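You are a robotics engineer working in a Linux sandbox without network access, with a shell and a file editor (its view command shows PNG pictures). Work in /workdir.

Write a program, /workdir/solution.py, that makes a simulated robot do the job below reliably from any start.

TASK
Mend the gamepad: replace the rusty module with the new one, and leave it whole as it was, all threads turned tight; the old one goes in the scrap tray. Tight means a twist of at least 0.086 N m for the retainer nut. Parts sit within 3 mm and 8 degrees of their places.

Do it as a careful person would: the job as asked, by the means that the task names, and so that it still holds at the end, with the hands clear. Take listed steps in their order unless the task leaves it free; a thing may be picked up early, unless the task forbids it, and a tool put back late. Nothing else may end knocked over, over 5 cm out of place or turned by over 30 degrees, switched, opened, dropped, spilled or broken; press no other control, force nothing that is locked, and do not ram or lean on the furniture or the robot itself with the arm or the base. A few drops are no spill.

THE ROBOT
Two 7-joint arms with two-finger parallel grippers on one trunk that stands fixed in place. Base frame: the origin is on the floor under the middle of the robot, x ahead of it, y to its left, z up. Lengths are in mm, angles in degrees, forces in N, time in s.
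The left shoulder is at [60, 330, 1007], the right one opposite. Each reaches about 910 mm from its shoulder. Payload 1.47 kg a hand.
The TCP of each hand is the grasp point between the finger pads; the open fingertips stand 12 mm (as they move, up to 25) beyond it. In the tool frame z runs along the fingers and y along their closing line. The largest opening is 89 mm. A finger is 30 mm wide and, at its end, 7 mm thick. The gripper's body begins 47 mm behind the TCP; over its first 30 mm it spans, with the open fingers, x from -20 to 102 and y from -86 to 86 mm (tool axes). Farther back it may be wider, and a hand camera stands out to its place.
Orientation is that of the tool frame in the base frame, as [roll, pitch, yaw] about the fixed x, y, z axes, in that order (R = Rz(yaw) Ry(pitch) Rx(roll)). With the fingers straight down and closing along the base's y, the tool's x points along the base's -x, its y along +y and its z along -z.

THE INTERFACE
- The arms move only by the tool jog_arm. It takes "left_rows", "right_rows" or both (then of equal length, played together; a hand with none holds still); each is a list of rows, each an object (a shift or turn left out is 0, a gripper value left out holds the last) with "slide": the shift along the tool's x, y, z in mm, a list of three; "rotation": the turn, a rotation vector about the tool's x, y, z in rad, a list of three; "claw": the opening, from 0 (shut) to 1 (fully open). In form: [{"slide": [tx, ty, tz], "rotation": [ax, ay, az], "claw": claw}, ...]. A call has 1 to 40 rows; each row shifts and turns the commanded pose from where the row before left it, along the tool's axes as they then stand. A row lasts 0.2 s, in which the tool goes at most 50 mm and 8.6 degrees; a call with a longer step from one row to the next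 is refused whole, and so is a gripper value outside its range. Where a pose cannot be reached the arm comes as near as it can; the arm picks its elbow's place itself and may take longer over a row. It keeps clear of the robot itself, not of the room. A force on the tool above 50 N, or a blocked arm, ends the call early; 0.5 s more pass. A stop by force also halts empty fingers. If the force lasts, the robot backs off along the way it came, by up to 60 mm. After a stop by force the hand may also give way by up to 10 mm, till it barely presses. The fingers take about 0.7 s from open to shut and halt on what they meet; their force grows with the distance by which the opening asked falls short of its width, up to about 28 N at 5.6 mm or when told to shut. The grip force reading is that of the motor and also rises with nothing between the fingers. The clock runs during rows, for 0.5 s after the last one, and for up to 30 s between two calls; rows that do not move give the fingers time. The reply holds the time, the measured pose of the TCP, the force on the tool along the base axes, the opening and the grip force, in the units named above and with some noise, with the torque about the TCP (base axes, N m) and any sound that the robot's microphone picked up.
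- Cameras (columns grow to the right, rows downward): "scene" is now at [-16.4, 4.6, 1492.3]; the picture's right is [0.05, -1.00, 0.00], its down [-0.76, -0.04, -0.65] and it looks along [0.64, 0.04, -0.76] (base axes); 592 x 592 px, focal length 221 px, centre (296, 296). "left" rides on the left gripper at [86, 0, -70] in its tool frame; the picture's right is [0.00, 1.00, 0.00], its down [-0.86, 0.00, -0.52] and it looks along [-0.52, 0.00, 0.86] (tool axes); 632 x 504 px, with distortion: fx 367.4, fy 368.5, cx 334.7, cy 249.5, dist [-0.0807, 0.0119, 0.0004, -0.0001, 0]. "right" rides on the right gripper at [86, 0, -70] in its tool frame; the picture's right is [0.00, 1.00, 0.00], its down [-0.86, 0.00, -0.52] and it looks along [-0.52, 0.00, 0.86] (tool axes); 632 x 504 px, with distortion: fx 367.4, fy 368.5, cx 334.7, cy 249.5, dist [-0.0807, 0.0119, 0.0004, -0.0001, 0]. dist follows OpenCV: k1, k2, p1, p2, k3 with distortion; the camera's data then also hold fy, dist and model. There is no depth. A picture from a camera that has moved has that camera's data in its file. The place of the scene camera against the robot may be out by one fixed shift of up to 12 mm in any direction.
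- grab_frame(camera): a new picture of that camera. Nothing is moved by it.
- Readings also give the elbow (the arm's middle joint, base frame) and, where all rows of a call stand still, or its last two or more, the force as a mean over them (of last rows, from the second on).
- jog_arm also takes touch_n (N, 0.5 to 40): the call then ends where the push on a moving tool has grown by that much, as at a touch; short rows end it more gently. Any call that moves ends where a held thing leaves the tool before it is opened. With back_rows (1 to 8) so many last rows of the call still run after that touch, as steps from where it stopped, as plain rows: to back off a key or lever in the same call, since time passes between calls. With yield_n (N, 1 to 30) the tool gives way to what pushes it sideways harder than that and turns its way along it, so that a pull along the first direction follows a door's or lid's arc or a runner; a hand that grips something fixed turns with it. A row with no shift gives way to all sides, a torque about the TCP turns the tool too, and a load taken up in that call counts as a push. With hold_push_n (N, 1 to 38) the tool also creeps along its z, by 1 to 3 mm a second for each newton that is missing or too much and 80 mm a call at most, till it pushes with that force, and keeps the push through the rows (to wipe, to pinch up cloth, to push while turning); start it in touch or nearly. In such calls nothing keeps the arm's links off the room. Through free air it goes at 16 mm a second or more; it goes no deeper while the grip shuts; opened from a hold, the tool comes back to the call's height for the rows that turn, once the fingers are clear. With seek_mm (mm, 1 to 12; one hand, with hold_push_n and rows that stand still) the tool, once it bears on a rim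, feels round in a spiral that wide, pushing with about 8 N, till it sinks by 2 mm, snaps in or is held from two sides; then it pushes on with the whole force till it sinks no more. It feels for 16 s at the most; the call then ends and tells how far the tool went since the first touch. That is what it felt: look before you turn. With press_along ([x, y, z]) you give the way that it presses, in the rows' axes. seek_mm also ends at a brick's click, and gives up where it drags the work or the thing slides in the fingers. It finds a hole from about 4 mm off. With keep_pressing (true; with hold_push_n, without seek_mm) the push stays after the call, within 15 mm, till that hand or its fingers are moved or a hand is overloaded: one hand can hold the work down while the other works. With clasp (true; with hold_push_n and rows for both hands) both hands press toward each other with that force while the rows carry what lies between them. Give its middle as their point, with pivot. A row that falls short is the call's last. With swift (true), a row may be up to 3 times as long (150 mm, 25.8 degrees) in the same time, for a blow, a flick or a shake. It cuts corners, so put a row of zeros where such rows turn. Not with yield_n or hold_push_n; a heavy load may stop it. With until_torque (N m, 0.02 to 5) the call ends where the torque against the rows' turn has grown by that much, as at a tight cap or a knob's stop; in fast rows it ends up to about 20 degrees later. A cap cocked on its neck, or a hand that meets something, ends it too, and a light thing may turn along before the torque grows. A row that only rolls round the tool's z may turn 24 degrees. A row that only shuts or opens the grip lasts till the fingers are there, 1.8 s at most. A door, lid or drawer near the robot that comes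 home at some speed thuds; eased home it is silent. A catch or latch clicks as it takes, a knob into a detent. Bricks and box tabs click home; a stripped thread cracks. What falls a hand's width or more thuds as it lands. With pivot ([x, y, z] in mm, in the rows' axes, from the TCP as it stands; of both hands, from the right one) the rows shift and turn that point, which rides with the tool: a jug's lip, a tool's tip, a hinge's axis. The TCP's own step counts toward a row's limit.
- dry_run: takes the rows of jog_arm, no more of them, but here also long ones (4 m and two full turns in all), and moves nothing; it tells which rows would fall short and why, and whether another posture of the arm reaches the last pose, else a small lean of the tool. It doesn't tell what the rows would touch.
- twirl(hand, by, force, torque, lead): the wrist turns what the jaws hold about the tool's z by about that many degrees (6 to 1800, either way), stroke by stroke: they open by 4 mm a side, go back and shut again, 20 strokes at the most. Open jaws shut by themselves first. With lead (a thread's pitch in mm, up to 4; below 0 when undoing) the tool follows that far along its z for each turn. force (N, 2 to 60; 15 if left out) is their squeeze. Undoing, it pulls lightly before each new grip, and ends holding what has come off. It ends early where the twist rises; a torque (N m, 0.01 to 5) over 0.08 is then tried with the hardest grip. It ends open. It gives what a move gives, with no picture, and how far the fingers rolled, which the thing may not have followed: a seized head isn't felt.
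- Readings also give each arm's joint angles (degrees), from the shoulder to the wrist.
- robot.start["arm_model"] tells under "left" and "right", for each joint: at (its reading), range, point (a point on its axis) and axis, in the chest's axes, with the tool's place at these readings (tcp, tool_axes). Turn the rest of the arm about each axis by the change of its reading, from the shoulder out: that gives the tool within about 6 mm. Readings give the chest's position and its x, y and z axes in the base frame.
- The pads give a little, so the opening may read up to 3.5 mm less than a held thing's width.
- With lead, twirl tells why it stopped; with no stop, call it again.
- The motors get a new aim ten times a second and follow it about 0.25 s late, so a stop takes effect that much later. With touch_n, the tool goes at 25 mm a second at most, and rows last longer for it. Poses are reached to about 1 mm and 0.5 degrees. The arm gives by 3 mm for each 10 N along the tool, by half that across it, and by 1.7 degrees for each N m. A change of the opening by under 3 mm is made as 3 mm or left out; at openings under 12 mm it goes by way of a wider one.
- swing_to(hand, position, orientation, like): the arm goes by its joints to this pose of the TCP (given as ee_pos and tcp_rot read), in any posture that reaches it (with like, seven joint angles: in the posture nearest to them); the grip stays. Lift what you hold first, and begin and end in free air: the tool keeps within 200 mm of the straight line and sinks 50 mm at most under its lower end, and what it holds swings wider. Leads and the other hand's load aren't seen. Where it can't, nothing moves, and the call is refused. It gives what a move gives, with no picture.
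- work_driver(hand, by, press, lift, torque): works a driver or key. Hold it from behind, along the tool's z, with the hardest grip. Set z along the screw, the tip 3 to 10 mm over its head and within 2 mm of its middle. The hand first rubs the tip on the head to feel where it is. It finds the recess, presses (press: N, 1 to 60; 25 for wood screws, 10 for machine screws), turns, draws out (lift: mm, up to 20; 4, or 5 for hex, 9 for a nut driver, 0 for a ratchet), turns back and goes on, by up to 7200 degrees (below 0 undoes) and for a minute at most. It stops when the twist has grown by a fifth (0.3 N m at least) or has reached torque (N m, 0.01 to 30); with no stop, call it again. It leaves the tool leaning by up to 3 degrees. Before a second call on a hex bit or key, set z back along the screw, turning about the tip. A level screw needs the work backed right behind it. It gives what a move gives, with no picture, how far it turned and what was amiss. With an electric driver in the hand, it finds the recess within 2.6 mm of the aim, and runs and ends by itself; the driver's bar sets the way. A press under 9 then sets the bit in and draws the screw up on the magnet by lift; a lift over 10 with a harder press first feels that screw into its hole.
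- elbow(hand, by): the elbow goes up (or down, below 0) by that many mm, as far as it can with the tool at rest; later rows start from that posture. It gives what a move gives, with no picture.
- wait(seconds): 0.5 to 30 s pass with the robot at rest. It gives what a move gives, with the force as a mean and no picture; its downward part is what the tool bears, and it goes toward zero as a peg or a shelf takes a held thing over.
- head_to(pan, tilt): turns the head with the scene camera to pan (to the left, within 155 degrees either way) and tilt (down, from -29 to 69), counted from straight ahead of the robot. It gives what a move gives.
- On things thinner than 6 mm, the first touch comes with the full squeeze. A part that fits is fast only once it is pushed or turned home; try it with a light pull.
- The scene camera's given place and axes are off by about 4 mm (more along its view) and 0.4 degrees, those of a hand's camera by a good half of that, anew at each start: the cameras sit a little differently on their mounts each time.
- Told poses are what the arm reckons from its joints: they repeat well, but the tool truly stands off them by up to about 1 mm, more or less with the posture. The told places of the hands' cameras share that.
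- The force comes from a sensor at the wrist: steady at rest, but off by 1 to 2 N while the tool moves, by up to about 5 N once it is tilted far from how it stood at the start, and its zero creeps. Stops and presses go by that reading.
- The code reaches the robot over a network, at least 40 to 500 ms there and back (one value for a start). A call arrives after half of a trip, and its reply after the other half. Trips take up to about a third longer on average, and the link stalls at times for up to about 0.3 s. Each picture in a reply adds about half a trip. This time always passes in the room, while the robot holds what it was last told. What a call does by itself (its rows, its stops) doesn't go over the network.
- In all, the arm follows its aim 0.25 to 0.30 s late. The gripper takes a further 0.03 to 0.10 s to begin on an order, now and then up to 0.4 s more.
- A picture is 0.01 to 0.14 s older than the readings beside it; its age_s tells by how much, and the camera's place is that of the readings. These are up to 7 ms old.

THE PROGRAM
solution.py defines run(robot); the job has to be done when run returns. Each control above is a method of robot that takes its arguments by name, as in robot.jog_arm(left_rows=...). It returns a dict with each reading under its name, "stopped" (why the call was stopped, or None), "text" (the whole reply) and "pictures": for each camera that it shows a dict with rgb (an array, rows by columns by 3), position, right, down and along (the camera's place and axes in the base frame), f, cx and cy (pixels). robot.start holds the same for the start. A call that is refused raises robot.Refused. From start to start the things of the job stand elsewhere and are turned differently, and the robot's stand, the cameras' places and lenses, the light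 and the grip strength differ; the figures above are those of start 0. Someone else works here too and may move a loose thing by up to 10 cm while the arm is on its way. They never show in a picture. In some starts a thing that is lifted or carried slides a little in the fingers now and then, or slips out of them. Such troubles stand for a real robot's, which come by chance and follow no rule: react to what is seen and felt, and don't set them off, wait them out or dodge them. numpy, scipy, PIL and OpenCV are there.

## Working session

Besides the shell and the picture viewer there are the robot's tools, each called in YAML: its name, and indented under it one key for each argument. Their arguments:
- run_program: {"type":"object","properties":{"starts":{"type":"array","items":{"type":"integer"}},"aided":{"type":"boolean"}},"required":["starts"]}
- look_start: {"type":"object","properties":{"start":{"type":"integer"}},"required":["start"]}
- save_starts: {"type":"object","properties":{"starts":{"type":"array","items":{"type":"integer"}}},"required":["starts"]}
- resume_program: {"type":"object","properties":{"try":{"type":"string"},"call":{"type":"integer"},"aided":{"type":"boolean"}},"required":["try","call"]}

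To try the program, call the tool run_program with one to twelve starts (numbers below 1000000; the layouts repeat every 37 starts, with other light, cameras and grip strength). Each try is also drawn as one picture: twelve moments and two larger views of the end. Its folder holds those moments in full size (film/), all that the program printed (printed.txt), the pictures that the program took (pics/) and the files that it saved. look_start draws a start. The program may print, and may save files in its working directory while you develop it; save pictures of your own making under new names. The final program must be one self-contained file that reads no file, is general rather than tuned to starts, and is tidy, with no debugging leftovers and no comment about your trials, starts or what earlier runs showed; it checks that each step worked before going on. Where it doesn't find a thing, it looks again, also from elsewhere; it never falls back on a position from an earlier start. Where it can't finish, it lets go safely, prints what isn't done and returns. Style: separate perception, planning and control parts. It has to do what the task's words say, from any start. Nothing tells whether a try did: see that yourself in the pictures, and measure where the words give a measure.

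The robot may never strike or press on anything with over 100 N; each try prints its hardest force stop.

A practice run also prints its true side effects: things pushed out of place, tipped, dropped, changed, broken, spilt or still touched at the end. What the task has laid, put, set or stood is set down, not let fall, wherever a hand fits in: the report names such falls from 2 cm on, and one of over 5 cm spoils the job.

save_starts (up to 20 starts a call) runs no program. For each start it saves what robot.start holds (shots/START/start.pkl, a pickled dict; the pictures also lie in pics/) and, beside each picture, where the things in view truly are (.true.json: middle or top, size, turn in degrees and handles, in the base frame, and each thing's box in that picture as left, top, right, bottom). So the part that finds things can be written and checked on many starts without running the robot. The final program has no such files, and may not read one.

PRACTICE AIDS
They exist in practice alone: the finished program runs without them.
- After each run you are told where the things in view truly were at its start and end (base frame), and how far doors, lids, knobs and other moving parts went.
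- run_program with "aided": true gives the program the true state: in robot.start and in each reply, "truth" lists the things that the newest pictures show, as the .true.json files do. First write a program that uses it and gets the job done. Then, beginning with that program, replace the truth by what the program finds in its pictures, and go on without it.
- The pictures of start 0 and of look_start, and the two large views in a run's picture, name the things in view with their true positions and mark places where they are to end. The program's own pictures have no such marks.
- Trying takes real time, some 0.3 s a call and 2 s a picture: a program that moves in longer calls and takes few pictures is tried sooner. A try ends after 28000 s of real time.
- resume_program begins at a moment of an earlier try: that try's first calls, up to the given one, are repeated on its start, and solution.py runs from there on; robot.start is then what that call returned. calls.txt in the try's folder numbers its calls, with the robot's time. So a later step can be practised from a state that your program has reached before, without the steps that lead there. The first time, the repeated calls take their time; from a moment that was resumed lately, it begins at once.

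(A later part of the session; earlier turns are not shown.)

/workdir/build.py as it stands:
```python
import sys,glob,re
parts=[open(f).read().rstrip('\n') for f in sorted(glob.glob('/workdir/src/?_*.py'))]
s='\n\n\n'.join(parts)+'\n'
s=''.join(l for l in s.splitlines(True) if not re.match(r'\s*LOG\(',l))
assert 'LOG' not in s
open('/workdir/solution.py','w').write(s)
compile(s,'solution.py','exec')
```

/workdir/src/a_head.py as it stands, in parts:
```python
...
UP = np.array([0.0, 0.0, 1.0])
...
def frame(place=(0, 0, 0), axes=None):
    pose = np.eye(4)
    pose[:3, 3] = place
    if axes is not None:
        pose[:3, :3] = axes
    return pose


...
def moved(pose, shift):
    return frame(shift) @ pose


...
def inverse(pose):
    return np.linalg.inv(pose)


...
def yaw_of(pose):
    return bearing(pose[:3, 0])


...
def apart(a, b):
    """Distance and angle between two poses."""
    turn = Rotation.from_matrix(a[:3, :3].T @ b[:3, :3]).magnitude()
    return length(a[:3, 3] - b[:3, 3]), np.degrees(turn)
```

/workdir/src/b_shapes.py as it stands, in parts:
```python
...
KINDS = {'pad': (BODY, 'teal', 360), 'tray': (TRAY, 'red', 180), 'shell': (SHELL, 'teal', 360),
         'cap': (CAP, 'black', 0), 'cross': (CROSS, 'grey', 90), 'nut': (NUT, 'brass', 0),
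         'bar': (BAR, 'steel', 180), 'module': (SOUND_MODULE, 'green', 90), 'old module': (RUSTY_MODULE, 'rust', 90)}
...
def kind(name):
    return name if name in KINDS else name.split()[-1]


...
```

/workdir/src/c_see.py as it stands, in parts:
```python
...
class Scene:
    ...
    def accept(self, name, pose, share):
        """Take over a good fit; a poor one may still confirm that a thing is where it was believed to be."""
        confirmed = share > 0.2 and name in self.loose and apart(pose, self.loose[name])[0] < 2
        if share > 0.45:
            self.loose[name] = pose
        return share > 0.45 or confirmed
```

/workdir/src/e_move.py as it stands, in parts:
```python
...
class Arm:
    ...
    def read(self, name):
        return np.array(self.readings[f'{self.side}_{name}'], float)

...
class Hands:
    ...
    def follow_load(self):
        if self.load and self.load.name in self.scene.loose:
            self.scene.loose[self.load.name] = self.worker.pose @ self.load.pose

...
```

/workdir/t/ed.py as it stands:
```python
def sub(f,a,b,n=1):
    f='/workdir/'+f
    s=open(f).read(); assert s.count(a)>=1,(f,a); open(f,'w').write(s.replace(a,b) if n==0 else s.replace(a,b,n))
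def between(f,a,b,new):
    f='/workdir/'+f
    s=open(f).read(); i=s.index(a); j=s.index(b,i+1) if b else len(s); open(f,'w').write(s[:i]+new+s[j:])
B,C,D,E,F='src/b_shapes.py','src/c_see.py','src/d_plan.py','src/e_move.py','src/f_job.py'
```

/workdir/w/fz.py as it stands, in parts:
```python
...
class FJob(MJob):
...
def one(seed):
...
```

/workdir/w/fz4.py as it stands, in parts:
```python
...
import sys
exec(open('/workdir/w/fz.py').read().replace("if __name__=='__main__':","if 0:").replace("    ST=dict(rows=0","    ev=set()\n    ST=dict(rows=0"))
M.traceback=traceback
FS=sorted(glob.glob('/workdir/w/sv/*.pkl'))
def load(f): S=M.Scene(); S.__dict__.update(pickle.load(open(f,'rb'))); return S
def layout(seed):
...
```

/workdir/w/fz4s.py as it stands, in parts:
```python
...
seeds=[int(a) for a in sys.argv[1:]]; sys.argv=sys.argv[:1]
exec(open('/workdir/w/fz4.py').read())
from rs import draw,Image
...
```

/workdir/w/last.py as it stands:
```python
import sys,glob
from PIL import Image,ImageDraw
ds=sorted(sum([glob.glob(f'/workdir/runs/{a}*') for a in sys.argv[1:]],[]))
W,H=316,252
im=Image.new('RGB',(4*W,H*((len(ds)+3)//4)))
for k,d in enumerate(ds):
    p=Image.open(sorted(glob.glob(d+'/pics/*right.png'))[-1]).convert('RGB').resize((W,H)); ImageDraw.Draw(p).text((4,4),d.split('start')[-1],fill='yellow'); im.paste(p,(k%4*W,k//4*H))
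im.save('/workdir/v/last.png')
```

```bash
cd /workdir && python3 build.py && diff solution.py w/final_077.py; cp solution.py w/cand_078.py; md5sum solution.py
```

```text
1624c1624
<         for (margin, sag), width in product(((18, 14), (10, 6), (4, 0), (2, 0)), dict.fromkeys((opening, None))):
---
>         for (margin, sag), width in product(((18, 14), (10, 6), (4, 0)), dict.fromkeys((opening, None))):
cb392f0e72ba37b465d2be2bef8a3977  solution.py
```

run_program:
  starts: [171,172,173,174,175,176,177,178,179,180,181,203]
  aided: false

```text
start 171: the program ran to its end; ended at 1042 s after 579 calls; force stops 0; side effects: none; picture: runs/078_start171/film.png
truly, at the start (base frame, mm): gamepad body middle [669.0, -225.0, 766.0], turned -19.0 degrees; module middle [618.0, -349.0, 750.0], turned 41.0 degrees; top shell middle [669.0, -225.0, 770.0], turned -19.0 degrees; direction cross middle [626.0, -180.0, 791.0], turned -19.0 degrees; thumb cap middle [643.0, -206.0, 795.0], turned -19.0 degrees; thumb cap middle [700.0, -226.0, 795.0], turned -19.0 degrees; scrap tray top [541.0, -78.0, 744.0], turned 100.0 degrees; scrap tray middle [541.0, -78.0, 751.0], turned 100.0 degrees; leaflet middle [727.0, 56.0, 873.0], turned -45.0 degrees
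truly, at the end (base frame, mm): gamepad body middle [669.0, -224.0, 766.0], turned -19.0 degrees; top shell middle [669.0, -224.0, 770.0], turned -19.0 degrees; direction cross middle [626.0, -180.0, 791.0], turned -20.0 degrees; thumb cap middle [644.0, -206.0, 795.0], turned -25.0 degrees; thumb cap middle [700.0, -225.0, 795.0], turned -18.0 degrees; rusty module middle [541.0, -78.0, 764.0], turned 10.0 degrees; scrap tray top [542.0, -78.0, 744.0], turned 100.0 degrees
Mishap: the load slipped out of the fingers.
The gamepad is mended, and the rusty module lies in the scrap tray.

start 172: the program ran to its end; ended at 1012 s after 557 calls; force stops 0; side effects: none; picture: runs/078_start172/film.png
truly, at the start (base frame, mm): gamepad body middle [689.0, 47.0, 766.0], turned -103.0 degrees; module middle [804.0, -63.0, 750.0], turned -74.0 degrees; top shell middle [689.0, 47.0, 770.0], turned -103.0 degrees; direction cross middle [728.0, 94.0, 791.0], turned -103.0 degrees; thumb cap middle [704.0, 74.0, 795.0], turned -103.0 degrees; thumb cap middle [691.0, 15.0, 795.0], turned -103.0 degrees; scrap tray top [556.0, 236.0, 744.0], turned -41.0 degrees; scrap tray middle [556.0, 236.0, 751.0], turned -41.0 degrees; leaflet middle [798.0, 268.0, 873.0], turned -45.0 degrees
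truly, at the end (base frame, mm): gamepad body middle [689.0, 47.0, 766.0], turned -103.0 degrees; module middle [704.0, 74.0, 774.0], turned 77.0 degrees; top shell middle [689.0, 47.0, 770.0], turned -103.0 degrees; direction cross middle [728.0, 95.0, 791.0], turned -105.0 degrees; thumb cap middle [704.0, 74.0, 795.0], turned -106.0 degrees; thumb cap middle [691.0, 16.0, 795.0], turned -102.0 degrees; rusty module middle [554.0, 235.0, 764.0], turned 49.0 degrees; scrap tray top [556.0, 237.0, 744.0], turned -41.0 degrees; leaflet middle [798.0, 268.0, 873.0], turned -45.0 degrees; scrap tray middle [556.0, 237.0, 751.0], turned -41.0 degrees
The gamepad is mended, and the rusty module lies in the scrap tray.

start 173: the program ran to its end; ended at 1121 s after 547 calls; force stops 0; side effects: none; picture: runs/078_start173/film.png
truly, at the start (base frame, mm): gamepad body middle [572.0, -214.0, 766.0], turned -47.0 degrees; module middle [601.0, -123.0, 750.0], turned 146.0 degrees; top shell middle [572.0, -214.0, 770.0], turned -47.0 degrees; direction cross middle [555.0, -155.0, 791.0], turned -47.0 degrees; thumb cap middle [558.0, -186.0, 795.0], turned -47.0 degrees; thumb cap middle [600.0, -230.0, 795.0], turned -47.0 degrees; scrap tray top [505.0, 15.0, 744.0], turned -151.0 degrees; scrap tray middle [505.0, 15.0, 751.0], turned -151.0 degrees; leaflet middle [692.0, 91.0, 873.0], turned -45.0 degrees
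truly, at the end (base frame, mm): gamepad body middle [573.0, -214.0, 766.0], turned -46.0 degrees; module middle [559.0, -186.0, 774.0], turned 134.0 degrees; top shell middle [573.0, -214.0, 770.0], turned -46.0 degrees; direction cross middle [555.0, -155.0, 791.0], turned -47.0 degrees; thumb cap middle [559.0, -186.0, 795.0], turned -46.0 degrees; thumb cap middle [601.0, -229.0, 795.0], turned -44.0 degrees; rusty module middle [505.0, 15.0, 764.0], turned 119.0 degrees; scrap tray top [505.0, 15.0, 744.0], turned -151.0 degrees
The gamepad is mended, and the rusty module lies in the scrap tray.

start 174: the program ran to its end; ended at 1116 s after 547 calls; force stops 0; side effects: none; picture: runs/078_start174/film.png
truly, at the start (base frame, mm): gamepad body middle [693.0, 12.0, 766.0], turned 7.0 degrees; module middle [554.0, 15.0, 750.0], turned -136.0 degrees; top shell middle [693.0, 12.0, 770.0], turned 7.0 degrees; direction cross middle [634.0, 33.0, 791.0], turned 7.0 degrees; thumb cap middle [662.0, 17.0, 795.0], turned 7.0 degrees; thumb cap middle [721.0, 24.0, 795.0], turned 7.0 degrees; scrap tray top [432.0, -22.0, 744.0], turned -9.0 degrees; leaflet middle [575.0, 254.0, 873.0], turned 0.0 degrees; scrap tray middle [432.0, -22.0, 751.0], turned -9.0 degrees; pulley sheave middle [545.0, 435.0, 749.0], turned 180.0 degrees
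truly, at the end (base frame, mm): gamepad body middle [692.0, 12.0, 766.0], turned 7.0 degrees; module middle [661.0, 17.0, 774.0], turned -173.0 degrees; top shell middle [692.0, 12.0, 770.0], turned 7.0 degrees; direction cross middle [634.0, 33.0, 791.0], turned 5.0 degrees; thumb cap middle [661.0, 17.0, 795.0], turned 4.0 degrees; thumb cap middle [720.0, 24.0, 795.0], turned 8.0 degrees; rusty module middle [433.0, -22.0, 764.0], turned -99.0 degrees; scrap tray top [432.0, -22.0, 744.0], turned -9.0 degrees; leaflet middle [575.0, 254.0, 873.0], turned 0.0 degrees; pulley sheave middle [545.0, 435.0, 749.0], turned 180.0 degrees; flanged bearing middle [583.0, 520.0, 748.0], turned 180.0 degrees; flanged bearing middle [645.0, 520.0, 748.0], turned 180.0 degrees; knurled nut middle [570.0, 595.0, 747.0], turned -180.0 degrees; knurled nut middle [640.0, 595.0, 747.0], turned -180.0 degrees; pulley wall plate middle [820.0, 455.0, 776.0], turned 180.0 degrees
The gamepad is mended, and the rusty module lies in the scrap tray.

start 175: the program ran to its end; ended at 1142 s after 522 calls; force stops 0; side effects: none; picture: runs/078_start175/film.png
truly, at the start (base frame, mm): gamepad body middle [681.0, -96.0, 766.0], turned -1.0 degrees; module middle [643.0, 21.0, 750.0], turned 170.0 degrees; top shell middle [681.0, -96.0, 770.0], turned -1.0 degrees; direction cross middle [627.0, -67.0, 791.0], turned -1.0 degrees; thumb cap middle [651.0, -87.0, 795.0], turned -1.0 degrees; thumb cap middle [711.0, -88.0, 795.0], turned -1.0 degrees; scrap tray top [537.0, 59.0, 744.0], turned -61.0 degrees; leaflet middle [575.0, 254.0, 873.0], turned 0.0 degrees; scrap tray middle [537.0, 59.0, 751.0], turned -61.0 degrees; pulley sheave middle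 [545.0, 435.0, 749.0], turned 180.0 degrees
truly, at the end (base frame, mm): gamepad body middle [681.0, -96.0, 766.0], turned -2.0 degrees; module middle [652.0, -86.0, 774.0], turned -92.0 degrees; top shell middle [682.0, -96.0, 770.0], turned -1.0 degrees; direction cross middle [627.0, -67.0, 791.0], turned -1.0 degrees; thumb cap middle [652.0, -86.0, 795.0], turned -2.0 degrees; thumb cap middle [712.0, -88.0, 795.0], turned 0.0 degrees; rusty module middle [538.0, 59.0, 764.0], turned 29.0 degrees; scrap tray top [538.0, 60.0, 744.0], turned -61.0 degrees; leaflet middle [575.0, 254.0, 873.0], turned 0.0 degrees; pulley sheave middle [545.0, 435.0, 749.0], turned 180.0 degrees; flanged bearing middle [583.0, 520.0, 748.0], turned 180.0 degrees; flanged bearing middle [645.0, 520.0, 748.0], turned 180.0 degrees; knurled nut middle [570.0, 595.0, 747.0], turned -180.0 degrees; knurled nut middle [640.0, 595.0, 747.0], turned -180.0 degrees; pulley wall plate middle [820.0, 455.0, 776.0], turned 180.0 degrees
The gamepad is mended, and the rusty module lies in the scrap tray.

start 176: the program ran to its end; ended at 1147 s after 584 calls; force stops 0; side effects: none; picture: runs/078_start176/film.png
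truly, at the start (base frame, mm): gamepad body middle [563.0, -122.0, 766.0], turned -37.0 degrees; module middle [543.0, 59.0, 750.0], turned -61.0 degrees; top shell middle [563.0, -122.0, 770.0], turned -37.0 degrees; direction cross middle [536.0, -67.0, 791.0], turned -37.0 degrees; thumb cap middle [545.0, -97.0, 795.0], turned -37.0 degrees; thumb cap middle [593.0, -133.0, 795.0], turned -37.0 degrees; scrap tray top [473.0, 132.0, 744.0], turned -40.0 degrees; scrap tray middle [473.0, 132.0, 751.0], turned -40.0 degrees; leaflet middle [727.0, 197.0, 873.0], turned -45.0 degrees
truly, at the end (base frame, mm): gamepad body middle [564.0, -123.0, 766.0], turned -37.0 degrees; module middle [545.0, -97.0, 774.0], turned 143.0 degrees; top shell middle [564.0, -123.0, 770.0], turned -37.0 degrees; direction cross middle [536.0, -67.0, 791.0], turned -37.0 degrees; thumb cap middle [545.0, -97.0, 795.0], turned -20.0 degrees; thumb cap middle [593.0, -133.0, 795.0], turned -20.0 degrees; rusty module middle [473.0, 132.0, 764.0], turned 50.0 degrees; scrap tray top [473.0, 133.0, 744.0], turned -40.0 degrees; leaflet middle [727.0, 197.0, 873.0], turned -45.0 degrees
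Mishap: the load slipped out of the fingers.
The gamepad is mended, and the rusty module lies in the scrap tray.

start 177: the program ran to its end; ended at 1072 s after 557 calls; force stops 0; side effects: none; picture: runs/078_start177/film.png
truly, at the start (base frame, mm): gamepad body middle [602.0, -3.0, 766.0], turned -82.0 degrees; module middle [729.0, -202.0, 750.0], turned -32.0 degrees; top shell middle [602.0, -3.0, 770.0], turned -82.0 degrees; direction cross middle [622.0, 55.0, 791.0], turned -82.0 degrees; thumb cap middle [606.0, 28.0, 795.0], turned -82.0 degrees; thumb cap middle [614.0, -31.0, 795.0], turned -82.0 degrees; scrap tray top [489.0, 165.0, 744.0], turned -49.0 degrees; scrap tray middle [489.0, 165.0, 751.0], turned -49.0 degrees; leaflet middle [727.0, 197.0, 873.0], turned -45.0 degrees
truly, at the end (base frame, mm): gamepad body middle [602.0, -3.0, 766.0], turned -82.0 degrees; module middle [607.0, 28.0, 774.0], turned 97.0 degrees; top shell middle [602.0, -3.0, 770.0], turned -82.0 degrees; direction cross middle [622.0, 55.0, 791.0], turned -81.0 degrees; thumb cap middle [607.0, 28.0, 795.0], turned -84.0 degrees; thumb cap middle [615.0, -32.0, 795.0], turned -83.0 degrees; rusty module middle [488.0, 164.0, 764.0], turned 41.0 degrees; scrap tray top [489.0, 166.0, 744.0], turned -49.0 degrees; leaflet middle [727.0, 197.0, 873.0], turned -45.0 degrees
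The gamepad is mended, and the rusty module lies in the scrap tray.

start 178: the program ran to its end; ended at 1038 s after 539 calls; force stops 0; side effects: none; picture: runs/078_start178/film.png
truly, at the start (base frame, mm): gamepad body middle [659.0, -173.0, 766.0], turned -2.0 degrees; module middle [638.0, -22.0, 750.0], turned -126.0 degrees; top shell middle [659.0, -173.0, 770.0], turned -2.0 degrees; direction cross middle [605.0, -144.0, 791.0], turned -2.0 degrees; thumb cap middle [630.0, -163.0, 795.0], turned -2.0 degrees; thumb cap middle [690.0, -165.0, 795.0], turned -2.0 degrees; scrap tray top [529.0, 33.0, 744.0], turned -58.0 degrees; scrap tray middle [529.0, 33.0, 751.0], turned -58.0 degrees; leaflet middle [692.0, 162.0, 873.0], turned -45.0 degrees
truly, at the end (base frame, mm): gamepad body middle [660.0, -173.0, 766.0], turned -2.0 degrees; module middle [630.0, -164.0, 774.0], turned 88.0 degrees; top shell middle [660.0, -173.0, 770.0], turned -2.0 degrees; direction cross middle [606.0, -144.0, 791.0], turned -2.0 degrees; thumb cap middle [630.0, -164.0, 795.0], turned -3.0 degrees; rusty module middle [529.0, 33.0, 764.0], turned 32.0 degrees; scrap tray top [529.0, 33.0, 744.0], turned -58.0 degrees; leaflet middle [692.0, 162.0, 873.0], turned -45.0 degrees
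The gamepad is mended, and the rusty module lies in the scrap tray.

start 179: the program ran to its end; ended at 1046 s after 548 calls; force stops 0; side effects: none; picture: runs/078_start179/film.png
truly, at the start (base frame, mm): gamepad body middle [648.0, -168.0, 766.0], turned 8.0 degrees; module middle [841.0, -353.0, 750.0], turned 21.0 degrees; top shell middle [648.0, -168.0, 770.0], turned 8.0 degrees; direction cross middle [590.0, -148.0, 791.0], turned 8.0 degrees; thumb cap middle [617.0, -164.0, 795.0], turned 8.0 degrees; thumb cap middle [676.0, -156.0, 795.0], turned 8.0 degrees; scrap tray top [510.0, -4.0, 744.0], turned -74.0 degrees; scrap tray middle [510.0, -4.0, 751.0], turned -74.0 degrees; leaflet middle [763.0, 91.0, 873.0], turned -45.0 degrees
truly, at the end (base frame, mm): gamepad body middle [648.0, -168.0, 766.0], turned 8.0 degrees; module middle [617.0, -164.0, 774.0], turned -172.0 degrees; top shell middle [648.0, -168.0, 770.0], turned 8.0 degrees; direction cross middle [589.0, -148.0, 791.0], turned 8.0 degrees; thumb cap middle [617.0, -164.0, 795.0], turned 7.0 degrees; thumb cap middle [676.0, -155.0, 795.0], turned 10.0 degrees; rusty module middle [509.0, -4.0, 764.0], turned 16.0 degrees; scrap tray top [510.0, -3.0, 744.0], turned -74.0 degrees
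The gamepad is mended, and the rusty module lies in the scrap tray.

start 180: the program ran to its end; ended at 1105 s after 559 calls; force stops 0; side effects: none; picture: runs/078_start180/film.png
truly, at the start (base frame, mm): gamepad body middle [633.0, 14.0, 766.0], turned -78.0 degrees; module middle [805.0, -86.0, 750.0], turned 60.0 degrees; top shell middle [633.0, 14.0, 770.0], turned -78.0 degrees; direction cross middle [648.0, 74.0, 791.0], turned -78.0 degrees; thumb cap middle [635.0, 45.0, 795.0], turned -78.0 degrees; thumb cap middle [648.0, -13.0, 795.0], turned -78.0 degrees; scrap tray top [524.0, 164.0, 744.0], turned -35.0 degrees; scrap tray middle [524.0, 164.0, 751.0], turned -35.0 degrees; leaflet middle [763.0, 232.0, 873.0], turned -45.0 degrees
truly, at the end (base frame, mm): gamepad body middle [632.0, 14.0, 766.0], turned -78.0 degrees; module middle [635.0, 45.0, 774.0], turned 102.0 degrees; top shell middle [632.0, 14.0, 770.0], turned -78.0 degrees; direction cross middle [649.0, 74.0, 791.0], turned -80.0 degrees; thumb cap middle [635.0, 45.0, 795.0], turned -79.0 degrees; thumb cap middle [647.0, -13.0, 795.0], turned -77.0 degrees; rusty module middle [523.0, 164.0, 764.0], turned 56.0 degrees; scrap tray top [524.0, 165.0, 744.0], turned -35.0 degrees; leaflet middle [763.0, 232.0, 873.0], turned -45.0 degrees
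The gamepad is mended, and the rusty module lies in the scrap tray.

start 181: the program ran to its end; ended at 1258 s after 562 calls; force stops 0; side effects: none; picture: runs/078_start181/film.png
truly, at the start (base frame, mm): gamepad body middle [635.0, -121.0, 766.0], turned -79.0 degrees; module middle [702.0, 12.0, 750.0], turned -33.0 degrees; top shell middle [635.0, -121.0, 770.0], turned -79.0 degrees; direction cross middle [652.0, -61.0, 791.0], turned -79.0 degrees; thumb cap middle [638.0, -90.0, 795.0], turned -79.0 degrees; thumb cap middle [650.0, -148.0, 795.0], turned -79.0 degrees; scrap tray top [530.0, 36.0, 744.0], turned 115.0 degrees; scrap tray middle [530.0, 36.0, 751.0], turned 115.0 degrees; leaflet middle [727.0, 197.0, 873.0], turned -45.0 degrees
truly, at the end (base frame, mm): gamepad body middle [635.0, -120.0, 766.0], turned -79.0 degrees; module middle [638.0, -89.0, 774.0], turned 101.0 degrees; top shell middle [635.0, -120.0, 770.0], turned -79.0 degrees; thumb cap middle [638.0, -89.0, 795.0], turned -81.0 degrees; thumb cap middle [650.0, -148.0, 795.0], turned -80.0 degrees; rusty module middle [529.0, 36.0, 764.0], turned 25.0 degrees; scrap tray top [530.0, 36.0, 744.0], turned 115.0 degrees; leaflet middle [727.0, 197.0, 873.0], turned -45.0 degrees
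The gamepad is mended, and the rusty module lies in the scrap tray.

start 203: the program ran to its end; ended at 1062 s after 589 calls; force stops 0; side effects: none; picture: runs/078_start203/film.png
truly, at the start (base frame, mm): gamepad body middle [618.0, -82.0, 766.0], turned -46.0 degrees; module middle [812.0, -82.0, 750.0], turned -16.0 degrees; top shell middle [618.0, -82.0, 770.0], turned -46.0 degrees; direction cross middle [600.0, -23.0, 791.0], turned -46.0 degrees; thumb cap middle [604.0, -55.0, 795.0], turned -46.0 degrees; thumb cap middle [645.0, -98.0, 795.0], turned -46.0 degrees; scrap tray top [514.0, 145.0, 744.0], turned -58.0 degrees; scrap tray middle [514.0, 145.0, 751.0], turned -58.0 degrees; leaflet middle [727.0, 197.0, 873.0], turned -45.0 degrees
truly, at the end (base frame, mm): gamepad body middle [618.0, -83.0, 766.0], turned -47.0 degrees; top shell middle [618.0, -83.0, 770.0], turned -47.0 degrees; direction cross middle [601.0, -23.0, 791.0], turned -49.0 degrees; thumb cap middle [604.0, -55.0, 795.0], turned -47.0 degrees; thumb cap middle [645.0, -98.0, 795.0], turned -81.0 degrees; rusty module middle [514.0, 146.0, 764.0], turned 33.0 degrees; scrap tray top [514.0, 146.0, 744.0], turned -58.0 degrees; leaflet middle [727.0, 197.0, 873.0], turned -45.0 degrees
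Mishap: the shell has slid in the fingers.
The gamepad is mended, and the rusty module lies in the scrap tray.
```

```bash
cd /workdir && cp solution.py w/final_078.py && cp -r src src_bak_078 && python3 w/last.py 078 && sed -n 376,446p src/d_plan.py && grep -n "def turns" -B3 -A12 src/*.py && grep -n "KINDS = " -A12 src/b_shapes.py
```

```text
                lean = Rotation.from_rotvec(np.radians(tilt) * heading(bearing(shoulder - tray[:3, 3]) + 90))
                pose = tray @ flat(x, 0, 4 + abs(tilt) / 4, turn)
                pose[:3, :3] = lean.as_matrix() @ pose[:3, :3]
                if self.suits(pose @ grip.pose, grip.opening, space):
                    return pose
        raise Trouble('the tray is out of reach')


def standing_grips(name, height=0.0):
    """Grips on a thing that stands on the bench, the usual one first."""
    usual = grip_for('shell' if name == 'pad' else name)
    if name in ('pad', 'shell'):
        poses = [usual.pose, leaning((-6, 18, 5.6), 180, 27, 180, 58.5), upright(0, 18, 28, 0), upright(0, 18, 28, 180)]
    else:
        poses = [turn @ usual.pose for turn in turns(name)]
    unusual = 120 if name in ('cross', 'bar') else 50  # These two are to go back the way round that they were.
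    return [usual._replace(pose=moved(pose, height * UP), cost=unusual * (pose is not poses[0])) for pose in poses]


def hand_reach(pose, opening, slope):
    """Points over the hand, sunk the more the farther back they are, so that only the fingertips may come close."""
    points = hand_points(round(opening))
    return carry(pose, points) + slope * (points[:, 2:] - fingertip(opening)) * UP


def righted(shape, hand, opening, now):
    """The rest in which a hand can set a part down, and what speaks against it.

    That is upright, else tilted so little that it sinks onto its foot, else on its side, else as it lies now."""
    axis = unit(np.cross(UP, hand[:3, 2]) + 1e-9)
    safe = np.degrees(np.arctan2(*np.ptp(shape.corners, axis=0)[1:])) - 8
    for tilt in [0] + [tilt for tilt in (25, 50, 90) if not safe < tilt < 90 and tilt < tilt_of(now) - 20]:
        rest = resting(shape, Rotation.from_rotvec(np.radians(tilt) * axis).as_matrix())
        fall = max(0.0, -hand_reach(rest @ hand, opening, 0.2)[:, 2].min())
        if fall < 8:
            return moved(rest, fall * UP), 1.5 * tilt + 3 * fall + 50 * abs((rest @ hand)[2, 1])
    return resting(shape, now[:3, :3]), 1.5 * tilt_of(now) + 30


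def any_grips(name, pose, rise):
    """Grips across the faces of a part in any attitude; `rise` tells how far points have to go up to be clear."""
    shape = KINDS[kind(name)][0]
    points, lines = carry(pose, shape.points), shape.planes[:shape.firsts[1], :3] @ pose[:3, :3].T
    middle = np.r_[points.mean(0)[:2], max(points[:, 2].min(), points[:, 2].mean() - 12)]

    def grip_at(line, pitch, offset):
        down, width = unit(line[2] * line - UP), np.ptp(points @ line)
        axes, tip = np.c_[np.cross(line, down), line, down] @ spin('y', pitch), fingertip(width)
        hand = frame(middle + offset * np.cross(line, down) - axes @ (-15.5 * np.sign(axes[2, 0]) * bool(pitch), 0, tip), axes)
        hand = moved(hand, line * (np.mean([(points @ line).min(), (points @ line).max()]) - hand[:3, 3] @ line))
        hand = moved(hand, max(0, *(rise(hand_reach(hand, opening, 0.11)) for opening in (width, width + 10))) * UP)
        x, y, z = carry(inverse(hand), points).T
        depth = np.minimum(tip - z, 15.5 - np.abs(x))
        hold = min(depth[side * y > width / 2 - 2.5].max(initial=0) for side in (1, -1))
        if hold < 3 or width > 60:
            return None
        rest, cost = righted(shape, inverse(pose) @ hand, width + 10, pose)
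        return Grip(inverse(pose) @ hand, width + 10, width, rest, cost + width + 0.5 * abs(offset) - 4 * min(hold, 9))

    offsets = np.arange(-2 * round(shape.radius / 2), shape.radius, 2)
    fans = ([grip_at(line, pitch, offset) for offset in offsets]
            for line in lines[np.abs(lines[:, 2]) < 0.72] for pitch in (0, 20, -20, 35, -35, 55, 62))
    return [min(filter(None, fan), key=lambda grip: grip.cost) for fan in fans if any(fan)]


def grips_after(name, rest):
    """The grips by which a part will be taken again once it has been set down in this rest."""
    if tilt_of(rest) < 60:
        return [grip._replace(pose=inverse(rest) @ grip.pose) for grip in standing_grips(name)]
    grips = any_grips(name, rest, lambda points: 0.6 - points[:, 2].min())
    return [grip for grip in grips if grip.cost < min(other.cost for other in grips) + 30]
src/b_shapes.py-168-    return name if name in KINDS else name.split()[-1]
src/b_shapes.py-169-
src/b_shapes.py-170-
src/b_shapes.py:171:def turns(name):
src/b_shapes.py-172-    """The turns about its upright that leave a thing looking the same."""
src/b_shapes.py-173-    return [flat(0, 0, 0, turn) for turn in range(0, 360, KINDS[kind(name)][2] or 30)]
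src/b_shapes.py-174-
src/b_shapes.py-175-
src/b_shapes.py-176-def overturned(shape, pose):
src/b_shapes.py-177-    return pose @ frame(2 * shape.middle * UP, spin('x', 180))
src/b_shapes.py-178-
src/b_shapes.py-179-
src/b_shapes.py-180-def resting(shape, axes):
src/b_shapes.py-181-    """The pose with these axes that has a shape resting on the level 0, its middle over the origin."""
src/b_shapes.py-182-    return frame((*-(axes @ shape.middle)[:2], -(shape.corners @ axes[2]).min()), axes)
src/b_shapes.py-183-
154:KINDS = {'pad': (BODY, 'teal', 360), 'tray': (TRAY, 'red', 180), 'shell': (SHELL, 'teal', 360),
155-         'cap': (CAP, 'black', 0), 'cross': (CROSS, 'grey', 90), 'nut': (NUT, 'brass', 0),
156-         'bar': (BAR, 'steel', 180), 'module': (SOUND_MODULE, 'green', 90), 'old module': (RUSTY_MODULE, 'rust', 90)}
157-SEATS = {'left module': flat(-30, 9, 14), 'right module': flat(30, 9, 14), 'bar': flat(0, 9, 28),
158-         'nut': flat(0, 9, 32), 'shell': flat(0, 0, 14), 'cross': flat(-55, 28, 46.2),
159-         'left cap': flat(-30, 9, 46.4), 'right cap': flat(30, 9, 46.4)}
160-MODULES = frozenset({'left module', 'right module'})
161-# How far above its seat a part has to be before it can go in, and how proud it may stand once it has found the way.
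162-ENTRIES = {'module': 3.3, 'bar': 26, 'nut': 8, 'shell': 10, 'cross': 6, 'cap': 7.6}
163-PROUD = {'module': 2.4, 'bar': 2, 'nut': 6.5, 'shell': 3, 'cross': 2.5, 'cap': 3.5}
164-ON_ITS_SIDE = frame((-20, 0, 10), spin('y', 90))
165-
166-
```

View /workdir/v/last.png

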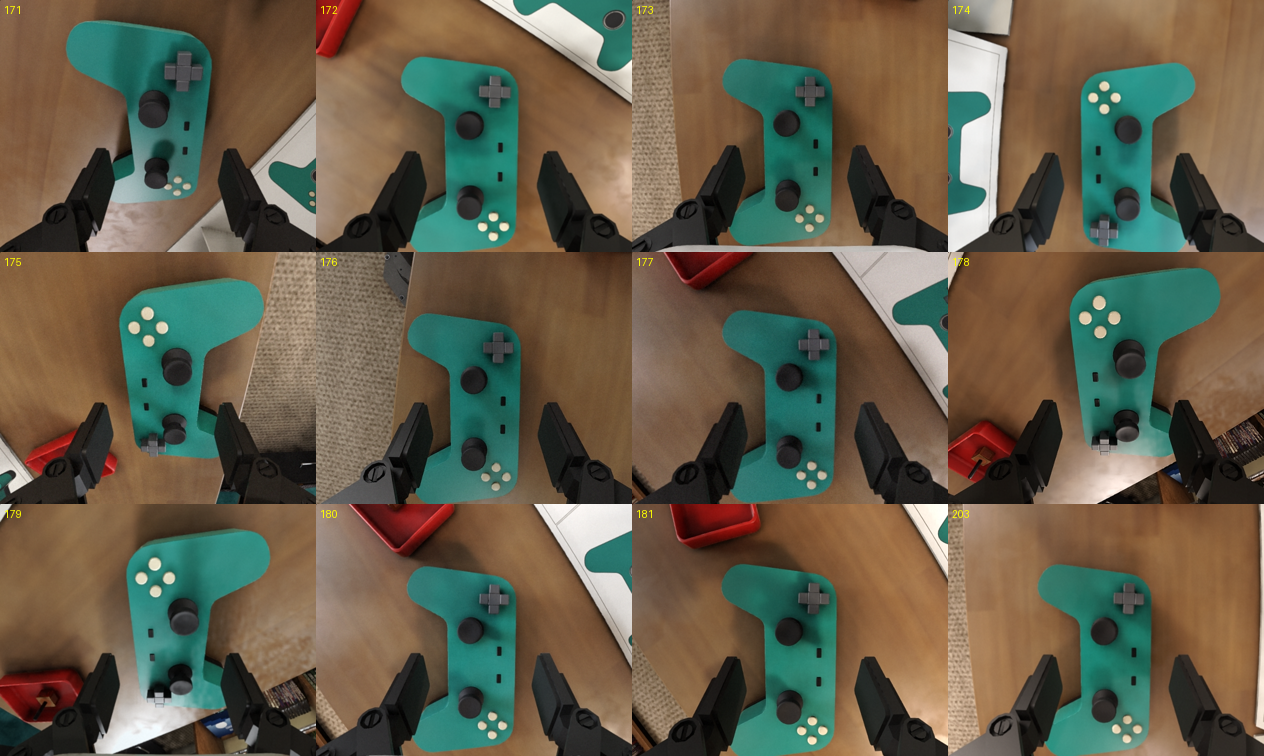

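```bash
cd /workdir && ls runs/078_start176; cat w/seq.py; sed -n 1,200p src/c_see.py | grep -n "def " ; grep -n "def " src/c_see.py | sed -n 1,80p
```

```text
calls.txt
film
film.png
pics
printed.txt
solution.py
import sys,glob,json
from PIL import Image,ImageDraw
d=sys.argv[1]; fs=sorted(glob.glob(f'/workdir/runs/{d}/pics/*right.png'))
if len(sys.argv)==2:
    calls=[l.split()[:2] for l in open(f'/workdir/runs/{d}/calls.txt') if 'grab_frame' in l]
    print(len(fs),len(calls))
    print(*[f"{k}:c{calls[k-(len(fs)-len(calls))][0]}{[round(x) for x in json.load(open(f[:-4]+'.json'))['position']]}".replace(' ','') for k,f in enumerate(fs) if k>len(fs)-26])
else:
    ks=list(map(int,sys.argv[2:])); W,H=316,252
    im=Image.new('RGB',(4*W,H*((len(ks)+3)//4)))
    for n,k in enumerate(ks):
        p=Image.open(fs[k]).convert('RGB').resize((W,H)); ImageDraw.Draw(p).text((4,4),str(k),fill='yellow'); im.paste(p,(n%4*W,n//4*H))
    im.save('/workdir/v/seq.png')
10:def edge_filters():
27:    def __init__(self, picture, hands=(), gain=1.0):
37:    def mount(self, error):
43:    def eye(self):
46:    def project(self, points):
56:    def rays(self, pixels):
61:    def holds(self, pixels, margin=4):
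65:    def sample(self, pixels, image=None):
71:    def cast(self, things, rays):
79:    def covered(self, things, margin):
89:    def on_level(self, pixels, height):
93:    def surfaces(self):
103:    def paints(self):
116:    def __init__(self, view, shape, pose, most=900):
133:    def __len__(self):
136:    def scores(self, pose, shifts, gap):
142:    def seek(self, pose, reach):
156:    def misses(self, pose):
159:    def agreeing(self, pose):
163:def nudged(pose, change):
170:def refine(views, shape, pose, freedoms=3, reaches=(5, 3, 2)):
179:        def misses(change):
187:def sweep(view, shape, pose, span, step):
198:def candidates(view, shape, rest, paint, symmetry, allowed):
10:def edge_filters():
27:    def __init__(self, picture, hands=(), gain=1.0):
37:    def mount(self, error):
43:    def eye(self):
46:    def project(self, points):
56:    def rays(self, pixels):
61:    def holds(self, pixels, margin=4):
65:    def sample(self, pixels, image=None):
71:    def cast(self, things, rays):
79:    def covered(self, things, margin):
89:    def on_level(self, pixels, height):
93:    def surfaces(self):
103:    def paints(self):
116:    def __init__(self, view, shape, pose, most=900):
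133:    def __len__(self):
136:    def scores(self, pose, shifts, gap):
142:    def seek(self, pose, reach):
156:    def misses(self, pose):
159:    def agreeing(self, pose):
163:def nudged(pose, change):
170:def refine(views, shape, pose, freedoms=3, reaches=(5, 3, 2)):
179:        def misses(change):
187:def sweep(view, shape, pose, span, step):
198:def candidates(view, shape, rest, paint, symmetry, allowed):
226:    def __init__(self, view, scene, step=4):
237:    def votes(self, shape, points):
245:    def near(self, point, radius):
252:def tumbled(samples, shape, point, floor):
254:    def posed(guess):
257:    def misfit(guess):
266:def explains(samples, shape, pose):
275:def merit(leftovers, shape, pose):
288:def calibrate(views, shape, pose, mount):
295:        def misses(guess):
313:def cells(points, zoom=1):
319:def filled(mask):
324:def grown(image, radius):
329:def map_bench(views, top, things=()):
356:def stand_heights(places, extent, tall):
369:    def __init__(self):
375:    def shape(self, name, pose=None):
381:    def pose(self, name):
384:    def loosen(self, seat):
390:    def fit(self, name, seat):
394:    def seat_under(self, name):
400:    def stands(self, name):
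404:    def in_tray(self, name):
408:    def things(self, *but):
411:    def stage(self, views, *but):
415:    def balance(self, views):
424:    def chart(self, views):
428:    def level(self, top):
432:    def track(self, view, name):
446:    def sag(self, view, name):
451:    def rest_fits(self, views, name):
461:    def search(self, views, name):
465:    def recognise(self, view, name):
468:    def polish(self, views, but):
476:    def leftovers(self, views, name):
482:    def clues(self, leftovers, name):
493:    def guesses(self, views, leftovers, name):
503:    def spot(self, views, name):
516:    def cross_way_up(self, views, pose):
524:    def variants(self, views, name, pose):
539:    def accept(self, name, pose, share):
```

```bash
cd /workdir && sed -n '/^class Scene/,$p' src/c_see.py
```

```text
class Scene:
    """What is believed about the things on the bench, kept up to date from the views."""

    def __init__(self):
        self.top, self.mount, self.gain = 740.0, np.zeros(6), np.ones(3, np.float32)
        self.extent, self.bare, self.heights = np.ones(CELLS, bool), np.ones(CELLS, bool), np.zeros(CELLS)
        self.fitted = {seat: seat for seat in SEATS}
        self.loose = {}

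    def shape(self, name, pose=None):
        if name == 'pad':
            return assembly(tuple(self.fitted.items()))
        pose = self.loose.get(name, np.eye(4)) if pose is None else pose
        return LYING_MODULE if name == 'new module' and pose[2, 0] < -0.9 else KINDS[kind(name)][0]

    def pose(self, name):
        return self.loose['pad'] @ SEATS[name] if name in self.fitted else self.loose[name]

    def loosen(self, seat):
        """Note that the part of this seat is no longer fast in it; gives its name."""
        pose, name = self.pose(seat), self.fitted.pop(seat)
        self.loose[name] = pose
        return name

    def fit(self, name, seat):
        self.fitted[seat] = name
        del self.loose[name]

    def seat_under(self, name):
        """The empty seat that a loose part is sitting in, or None."""
        part = inverse(self.pose('pad')) @ self.pose(name)
        return next((seat for seat, pose in SEATS.items() if seat not in self.fitted and name.endswith(kind(seat))
                     and apart(part, pose)[0] < PROUD[kind(seat)] + 1.5 and tilt_of(part) < 20), None)

    def stands(self, name):
        """Whether a loose thing stands upright on the bench itself."""
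        return tilt_of(self.loose[name]) < 2 and abs(self.loose[name][2, 3] - self.top) < 1

    def in_tray(self, name):
        middle = carry(inverse(self.pose('tray')) @ self.pose(name), self.shape(name).middle)
        return bool((np.abs(middle) < (46, 31, 30)).all())

    def things(self, *but):
        return [(self.shape(name), pose) for name, pose in self.loose.items() if name not in but]

    def stage(self, views, *but):
        for view in views:
            view.around = view.hands + self.things(*but)

    def balance(self, views):
        """Take the colour cast and the brightness roughly from all that is seen, then from the wood of the bench."""
        for rough in (True, False):
            wood = np.vstack([view.rgb[view.surfaces()[0] | rough] for view in views])
            change = np.float32(COLOURS[PAINT['wood']] / np.median(wood, 0) if len(wood) else 1)
            self.gain = self.gain * change
            for view in views:
                view.rgb *= change

    def chart(self, views):
        self.stage(views)
        self.extent, self.bare, self.heights = map_bench(views, self.top, self.things())

    def level(self, top):
        self.loose = {name: moved(pose, (top - self.top) * UP) for name, pose in self.loose.items()}
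        self.top = top

    def track(self, view, name):
        """Update a thing that is at or near its known place; tells whether the view shows it there."""
        self.stage([view], name)
        shape, known = self.shape(name), self.loose[name]
        freedoms = 3 if self.mount.any() else 4
        pose, share = refine([view], shape, known, freedoms)
        if share < 0.7 or apart(pose, known)[0] > 1.5:
            other = refine([view], shape, sweep(view, shape, known, 14, 1.5)[0], freedoms, (8, 5, 3, 2))
            pose, share = max((pose, share), other, key=lambda found: found[1])
        # The turn of a round thing does not show, nor does that of the rusty module, which is as brown as the bench.
        if name == 'old module' or not KINDS[kind(name)][2]:
            pose = frame(pose[:3, 3], known[:3, :3])
        return self.accept(name, moved(pose, (known - pose)[2, 3] * UP), share)

    def sag(self, view, name):
        """By how much a carried thing is seen to hang lower than it is believed to."""
        pose, share = refine([view], self.shape(name), self.loose[name], 6, (12, 8, 5, 3, 2))
        return (self.loose[name] - pose)[2, 3] * (share > 0.5)

    def rest_fits(self, views, name):
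        """Fits (merit, pose, share) of a thing that rests anywhere on the bench in the views."""
        self.stage(views, name)
        _, paint, symmetry = KINDS[kind(name)]
        paint = 'board' if name == 'pad' and 'shell' not in self.fitted else paint
        rests = [(np.eye(4), symmetry)] + [(ON_ITS_SIDE, 360)] * name.endswith('module')
        allowed = (grown(self.extent, 40) > 0) & (self.heights < 60)
        return [fit for rest, symmetry in rests for view in views
                for fit in candidates(view, self.shape(name, rest), moved(rest, self.top * UP), paint, symmetry, allowed)]

    def search(self, views, name):
        found = self.rest_fits(views, name)
        return bool(found) and self.accept(name, *max(found, key=lambda fit: fit[0])[1:])

    def recognise(self, view, name):
        return name in self.loose and self.track(view, name) or self.search([view], name)

    def polish(self, views, but):
        """Bring the places of all things but one up to date."""
        for name in [name for name in self.loose if name != but]:
            self.stage(views, name, but)
            pose, share = refine(views, self.shape(name), self.loose[name], reaches=(10, 5, 3, 2))
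            if share > 0.6 and apart(pose, self.loose[name])[0] < 12:
                self.loose[name] = pose

    def leftovers(self, views, name):
        """What the views show besides the other things."""
        self.polish(views, name)
        self.stage(views, name)
        return [Leftover(view, self) for view in views]

    def clues(self, leftovers, name):
        """The few points over the bench where several views show paint of a lost part."""
        spots = np.argwhere((grown(self.bare, 8) > 0) & (self.heights < 20)) * CELL + CORNER
        points = np.vstack([np.c_[spots, np.full(len(spots), self.top + height)] for height in range(4, 64, 5)])
        votes = np.sort([leftover.votes(self.shape(name), points) for leftover in leftovers], 0)[-4:-1].sum(0)
        least = max(0.1, 0.5 * votes.max())
        for _ in range(3):
            if votes.max() > least:
                yield points[votes.argmax()]
                votes[np.linalg.norm(points - points[votes.argmax()], axis=1) < self.shape(name).radius + 25] = 0

    def guesses(self, views, leftovers, name):
        """Poses that a lost part may have: its last one, at rest on the bench, or in any attitude and on top of anything."""
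        shape = KINDS[kind(name)][0]
        yield self.loose[name]
        for _, pose, _ in sorted(self.rest_fits(views, name), key=lambda fit: -fit[0])[:4]:
            yield pose
        for point in self.clues(leftovers, name):
            pose = tumbled([one.near(point, 1.7 * shape.radius + 4) for one in leftovers], shape, point, self.top)
            yield from (pose, overturned(shape, pose))

    def spot(self, views, name):
        """Look in views from all round for a part that may have fallen anyhow; tells whether they show it."""
        leftovers, best = self.leftovers(views, name), (0.8, None)
        for guess in self.guesses(views, leftovers, name):
            for bonus, pose in self.variants(views, name, guess):
                best = max(best, (bonus + merit(leftovers, self.shape(name, pose), pose), pose), key=lambda fit: fit[0])
                LOG('      spot', name, carry(pose, self.shape(name).middle).round(), round(tilt_of(pose)), bonus, round(merit(leftovers, self.shape(name, pose), pose), 2))
            if best[0] > 1.55:
                break
        if best[1] is not None:
            self.loose[name] = self.cross_way_up(views, best[1]) if name == 'cross' else best[1]
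        return best[1] is not None

    def cross_way_up(self, views, pose):
        """Only its dark socket tells the cross's underside; on its side, it is taken to face as it did before."""
        spots = carry(pose, np.c_[[0, 7, -7, 0, 0], [0, 0, 0, 7, -7], np.full(5, 10)])
        shades = np.array([view.sample(view.project(spots)).mean(1) for view in views])
        socket = np.median(shades[:, 0] / np.median(shades[:, 1:], 1)) < 0.6
        wrong = socket if tilt_of(pose) < 50 else pose[:3, 2] @ self.loose['cross'][:3, 2] < 0
        return overturned(CROSS, pose) if wrong else pose

    def variants(self, views, name, pose):
        """A guess as it is, fitted freely, and fitted flat on the bench, each with a bonus for being likely."""
        shape = KINDS[kind(name)][0]
        if name in ('bar', 'nut', 'cross') and pose[2, 2] < 0:
            pose = overturned(shape, pose)
        pose = min((pose @ turn for turn in turns(name)),
                   key=lambda pose: (round(pose[2, 0], 1), apart(pose, self.loose[name])[1]))
        free = refine(views, self.shape(name, pose), pose, 6, (8, 5, 3, 2))[0]
        yield from ((0, pose), (0, free))
        rest = ON_ITS_SIDE if name.endswith('module') and tilt_of(free) > 45 else np.eye(4)
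        level = flat(0, 0, self.top, bearing(free[:3, :3] @ rest[0, :3])) @ rest
        shift = carry(free, shape.middle) - carry(level, shape.middle)
        if abs(shift[2]) < 5 and apart(level, free)[1] < 30:
            yield 0.15, refine(views, self.shape(name, level), moved(level, shift * (1, 1, 0)))[0]

    def accept(self, name, pose, share):
        """Take over a good fit; a poor one may still confirm that a thing is where it was believed to be."""
        confirmed = share > 0.2 and name in self.loose and apart(pose, self.loose[name])[0] < 2
        if share > 0.45:
            self.loose[name] = pose
        return share > 0.45 or confirmed
```

```bash
cd /workdir && cat > w/yaw.py <<'EOF'
import sys,glob,json,numpy as np
for d in sys.argv[1:]:
    fs=sorted(glob.glob(f'/workdir/runs/{d}/pics/*right.png')); print(d)
    out=[]
    for k,f in enumerate(fs):
        j=json.load(open(f[:-4]+'.json')); r=np.array(j['right']); R=np.c_[j['right'],j['down'],j['along']]
        tcp=np.array(j['position'])+R@np.array([0,110.3,15.3])*0+R@np.array([0,86*.855-70*.518,86*.518+70*.855])
        out.append(f"{k}:{tcp.round().astype(int).tolist()}/{np.degrees(np.arctan2(r[1],r[0])):.0f}".replace(' ',''))
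    print(*out)
EOF
python3 w/yaw.py 078_start176 078_start203
```

```text
078_start176
0:[415,-203,1064]/90 1:[414,-199,1096]/-90 2:[482,60,1098]/-90 3:[683,-11,1096]/-90 4:[683,-279,1096]/-90 5:[570,-114,877]/43 6:[571,-112,968]/-12 7:[570,-113,878]/-67 8:[571,-113,878]/-122 9:[571,-113,968]/-177 10:[575,-109,836]/53 11:[542,60,878]/59 12:[542,60,968]/4 13:[544,60,877]/-51 14:[543,60,879]/-106 15:[543,60,968]/-161 16:[540,63,816]/-150 17:[484,20,877]/60 18:[485,20,968]/5 19:[484,20,878]/-51 20:[485,21,877]/-105 21:[485,20,968]/-160 22:[486,13,820]/-170 23:[603,-172,877]/36 24:[604,-172,967]/-19 25:[604,-172,878]/-74 26:[604,-172,877]/-129 27:[605,-172,967]/176 28:[614,-25,867]/-53 29:[613,-24,867]/-52 30:[599,-82,867]/-154 31:[634,-3,862]/-57 32:[616,-58,835]/-12 33:[614,-57,836]/-12 34:[606,-54,850]/162 35:[607,-53,855]/72 36:[608,-54,844]/168 37:[598,-52,877]/47 38:[607,-53,878]/47 39:[608,-54,968]/-8 40:[608,-53,878]/-63 41:[609,-54,877]/-118 42:[608,-53,967]/-173 43:[606,-53,843]/168 44:[607,-54,884]/169 45:[613,-24,835]/168 46:[613,-24,834]/168 47:[668,-117,818]/68 48:[472,133,846]/-40 49:[472,132,826]/-40 50:[605,-172,820]/26 51:[612,-24,835]/168 52:[613,-25,869]/168 53:[600,-84,869]/168 54:[524,-44,816]/168 55:[608,-54,845]/168 56:[484,12,817]/88 57:[608,-54,849]/168 58:[607,-54,851]/71 59:[741,-130,822]/-12 60:[518,-35,856]/-12 61:[608,-53,861]/170 62:[725,-233,818]/-56 63:[637,-2,863]/-56 64:[637,-2,870]/-56 65:[682,-252,820]/-171 66:[602,-83,869]/-153 67:[602,-83,877]/-153 68:[643,-220,820]/-70 69:[614,-23,869]/-51 70:[614,-23,878]/-51 71:[615,-57,836]/-11 72:[575,-109,836]/54
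078_start203
0:[411,-212,1074]/90 1:[413,-200,1098]/-90 2:[482,61,1096]/-90 3:[683,-9,1095]/-90 4:[682,-280,1096]/-90 5:[626,-74,877]/45 6:[626,-74,968]/-11 7:[627,-74,877]/-66 8:[626,-75,878]/-120 9:[626,-75,968]/-176 10:[633,-72,836]/44 11:[767,-97,867]/40 12:[731,-107,949]/-19 13:[766,-97,867]/-71 14:[767,-97,868]/-124 15:[732,-108,951]/177 16:[803,-79,827]/-106 17:[484,4,878]/58 18:[484,5,968]/4 19:[485,5,878]/-52 20:[485,4,878]/-107 21:[484,4,968]/-161 22:[486,-2,820]/-166 23:[612,-180,878]/35 24:[612,-181,967]/-20 25:[612,-180,877]/-75 26:[613,-181,878]/-130 27:[612,-181,967]/175 28:[616,-38,866]/-47 29:[619,-38,867]/-47 30:[610,-98,867]/-149 31:[639,-15,864]/-52 32:[624,-71,837]/-7 33:[624,-71,835]/-7 34:[615,-69,848]/160 35:[615,-69,856]/70 36:[617,-68,843]/172 37:[616,-68,883]/172 38:[621,-38,835]/172 39:[621,-39,833]/172 40:[683,-131,822]/-88 41:[514,146,845]/-58 42:[514,146,826]/-57 43:[610,-182,821]/13 44:[620,-39,834]/172 45:[621,-40,869]/171 46:[611,-99,868]/171 47:[533,-60,817]/172 48:[616,-69,845]/171 49:[491,-4,818]/83 50:[617,-71,851]/171 51:[616,-70,851]/70 52:[749,-138,821]/-8 53:[526,-57,855]/-9 54:[731,-142,793]/-29 55:[608,-68,878]/45 56:[701,-137,877]/37 57:[689,-140,966]/-19 58:[701,-137,877]/-73 59:[702,-137,877]/-128 60:[689,-141,965]/177 61:[731,-143,822]/-30 62:[526,-63,856]/-6 63:[617,-68,861]/174 64:[732,-243,817]/-52 65:[643,-15,863]/-52 66:[643,-16,871]/-52 67:[685,-260,820]/-115 68:[614,-97,867]/-149 69:[614,-98,877]/-148 70:[651,-227,821]/-48 71:[619,-37,868]/-46 72:[620,-38,877]/-46 73:[627,-71,836]/-6 74:[632,-72,836]/43
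```

```bash
cd /workdir && PYTHONPATH=t python3 - <<'EOF'
from ed import *
sub(C,"""        # The turn of a round thing does not show, nor does that of the rusty module, which is as brown as the bench.
        if name == 'old module' or not KINDS[kind(name)][2]:
            pose = frame(pose[:3, 3], known[:3, :3])
        return self.accept(name, moved(pose, (known - pose)[2, 3] * UP), share)
""","""        return self.accept(name, self.steadied(name, moved(pose, (known - pose)[2, 3] * UP)), share)

    def steadied(self, name, pose):
        \"\"\"A fitted pose with the known turn where that does not show: round things, and rust as brown as the bench.\"\"\"
        shows = KINDS[kind(name)][2] and name != 'old module'
        return pose if shows else frame(pose[:3, 3], self.loose[name][:3, :3])
""")
sub(C,"""            if share > 0.6 and apart(pose, self.loose[name])[0] < 12:
                self.loose[name] = pose
""","""            if share > 0.6 and apart(pose, self.loose[name])[0] < 12:
                self.loose[name] = self.steadied(name, pose)
""")
EOF
cat > w/fz6.py <<'EOF'
import sys
exec(open('/workdir/w/fz4.py').read().replace("if __name__=='__main__':\n  if 'V'","if 0:\n  if 'V'"))
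old=FJob.seated
def seated(s,seat):
    s.follow_load(); y=yaw_of(inverse(s.scene.pose('pad'))@s.scene.pose(s.load.name))
    if abs(y)>3 and 'module' not in seat and seat!='nut': ST['note']+=f' {seat}:{y:.0f}'
    old(s,seat)
FJob.seated=seated
for a in sys.argv[1:]:
    if a.isdigit(): synth=lambda s:layout(int(a)); one(int(a))
EOF
(timeout 560 python3 w/fz6.py $(seq 0 33) > w/fzA.txt 2>&1 & timeout 560 python3 w/fz6.py $(seq 34 68) > w/fzB.txt 2>&1; wait); cat w/fzA.txt w/fzB.txt | wc -l; grep -hE ":|TROUBLE|CRASH|AWAY" w/fzA.txt w/fzB.txt | cut -c1-200
```

```text
69
```

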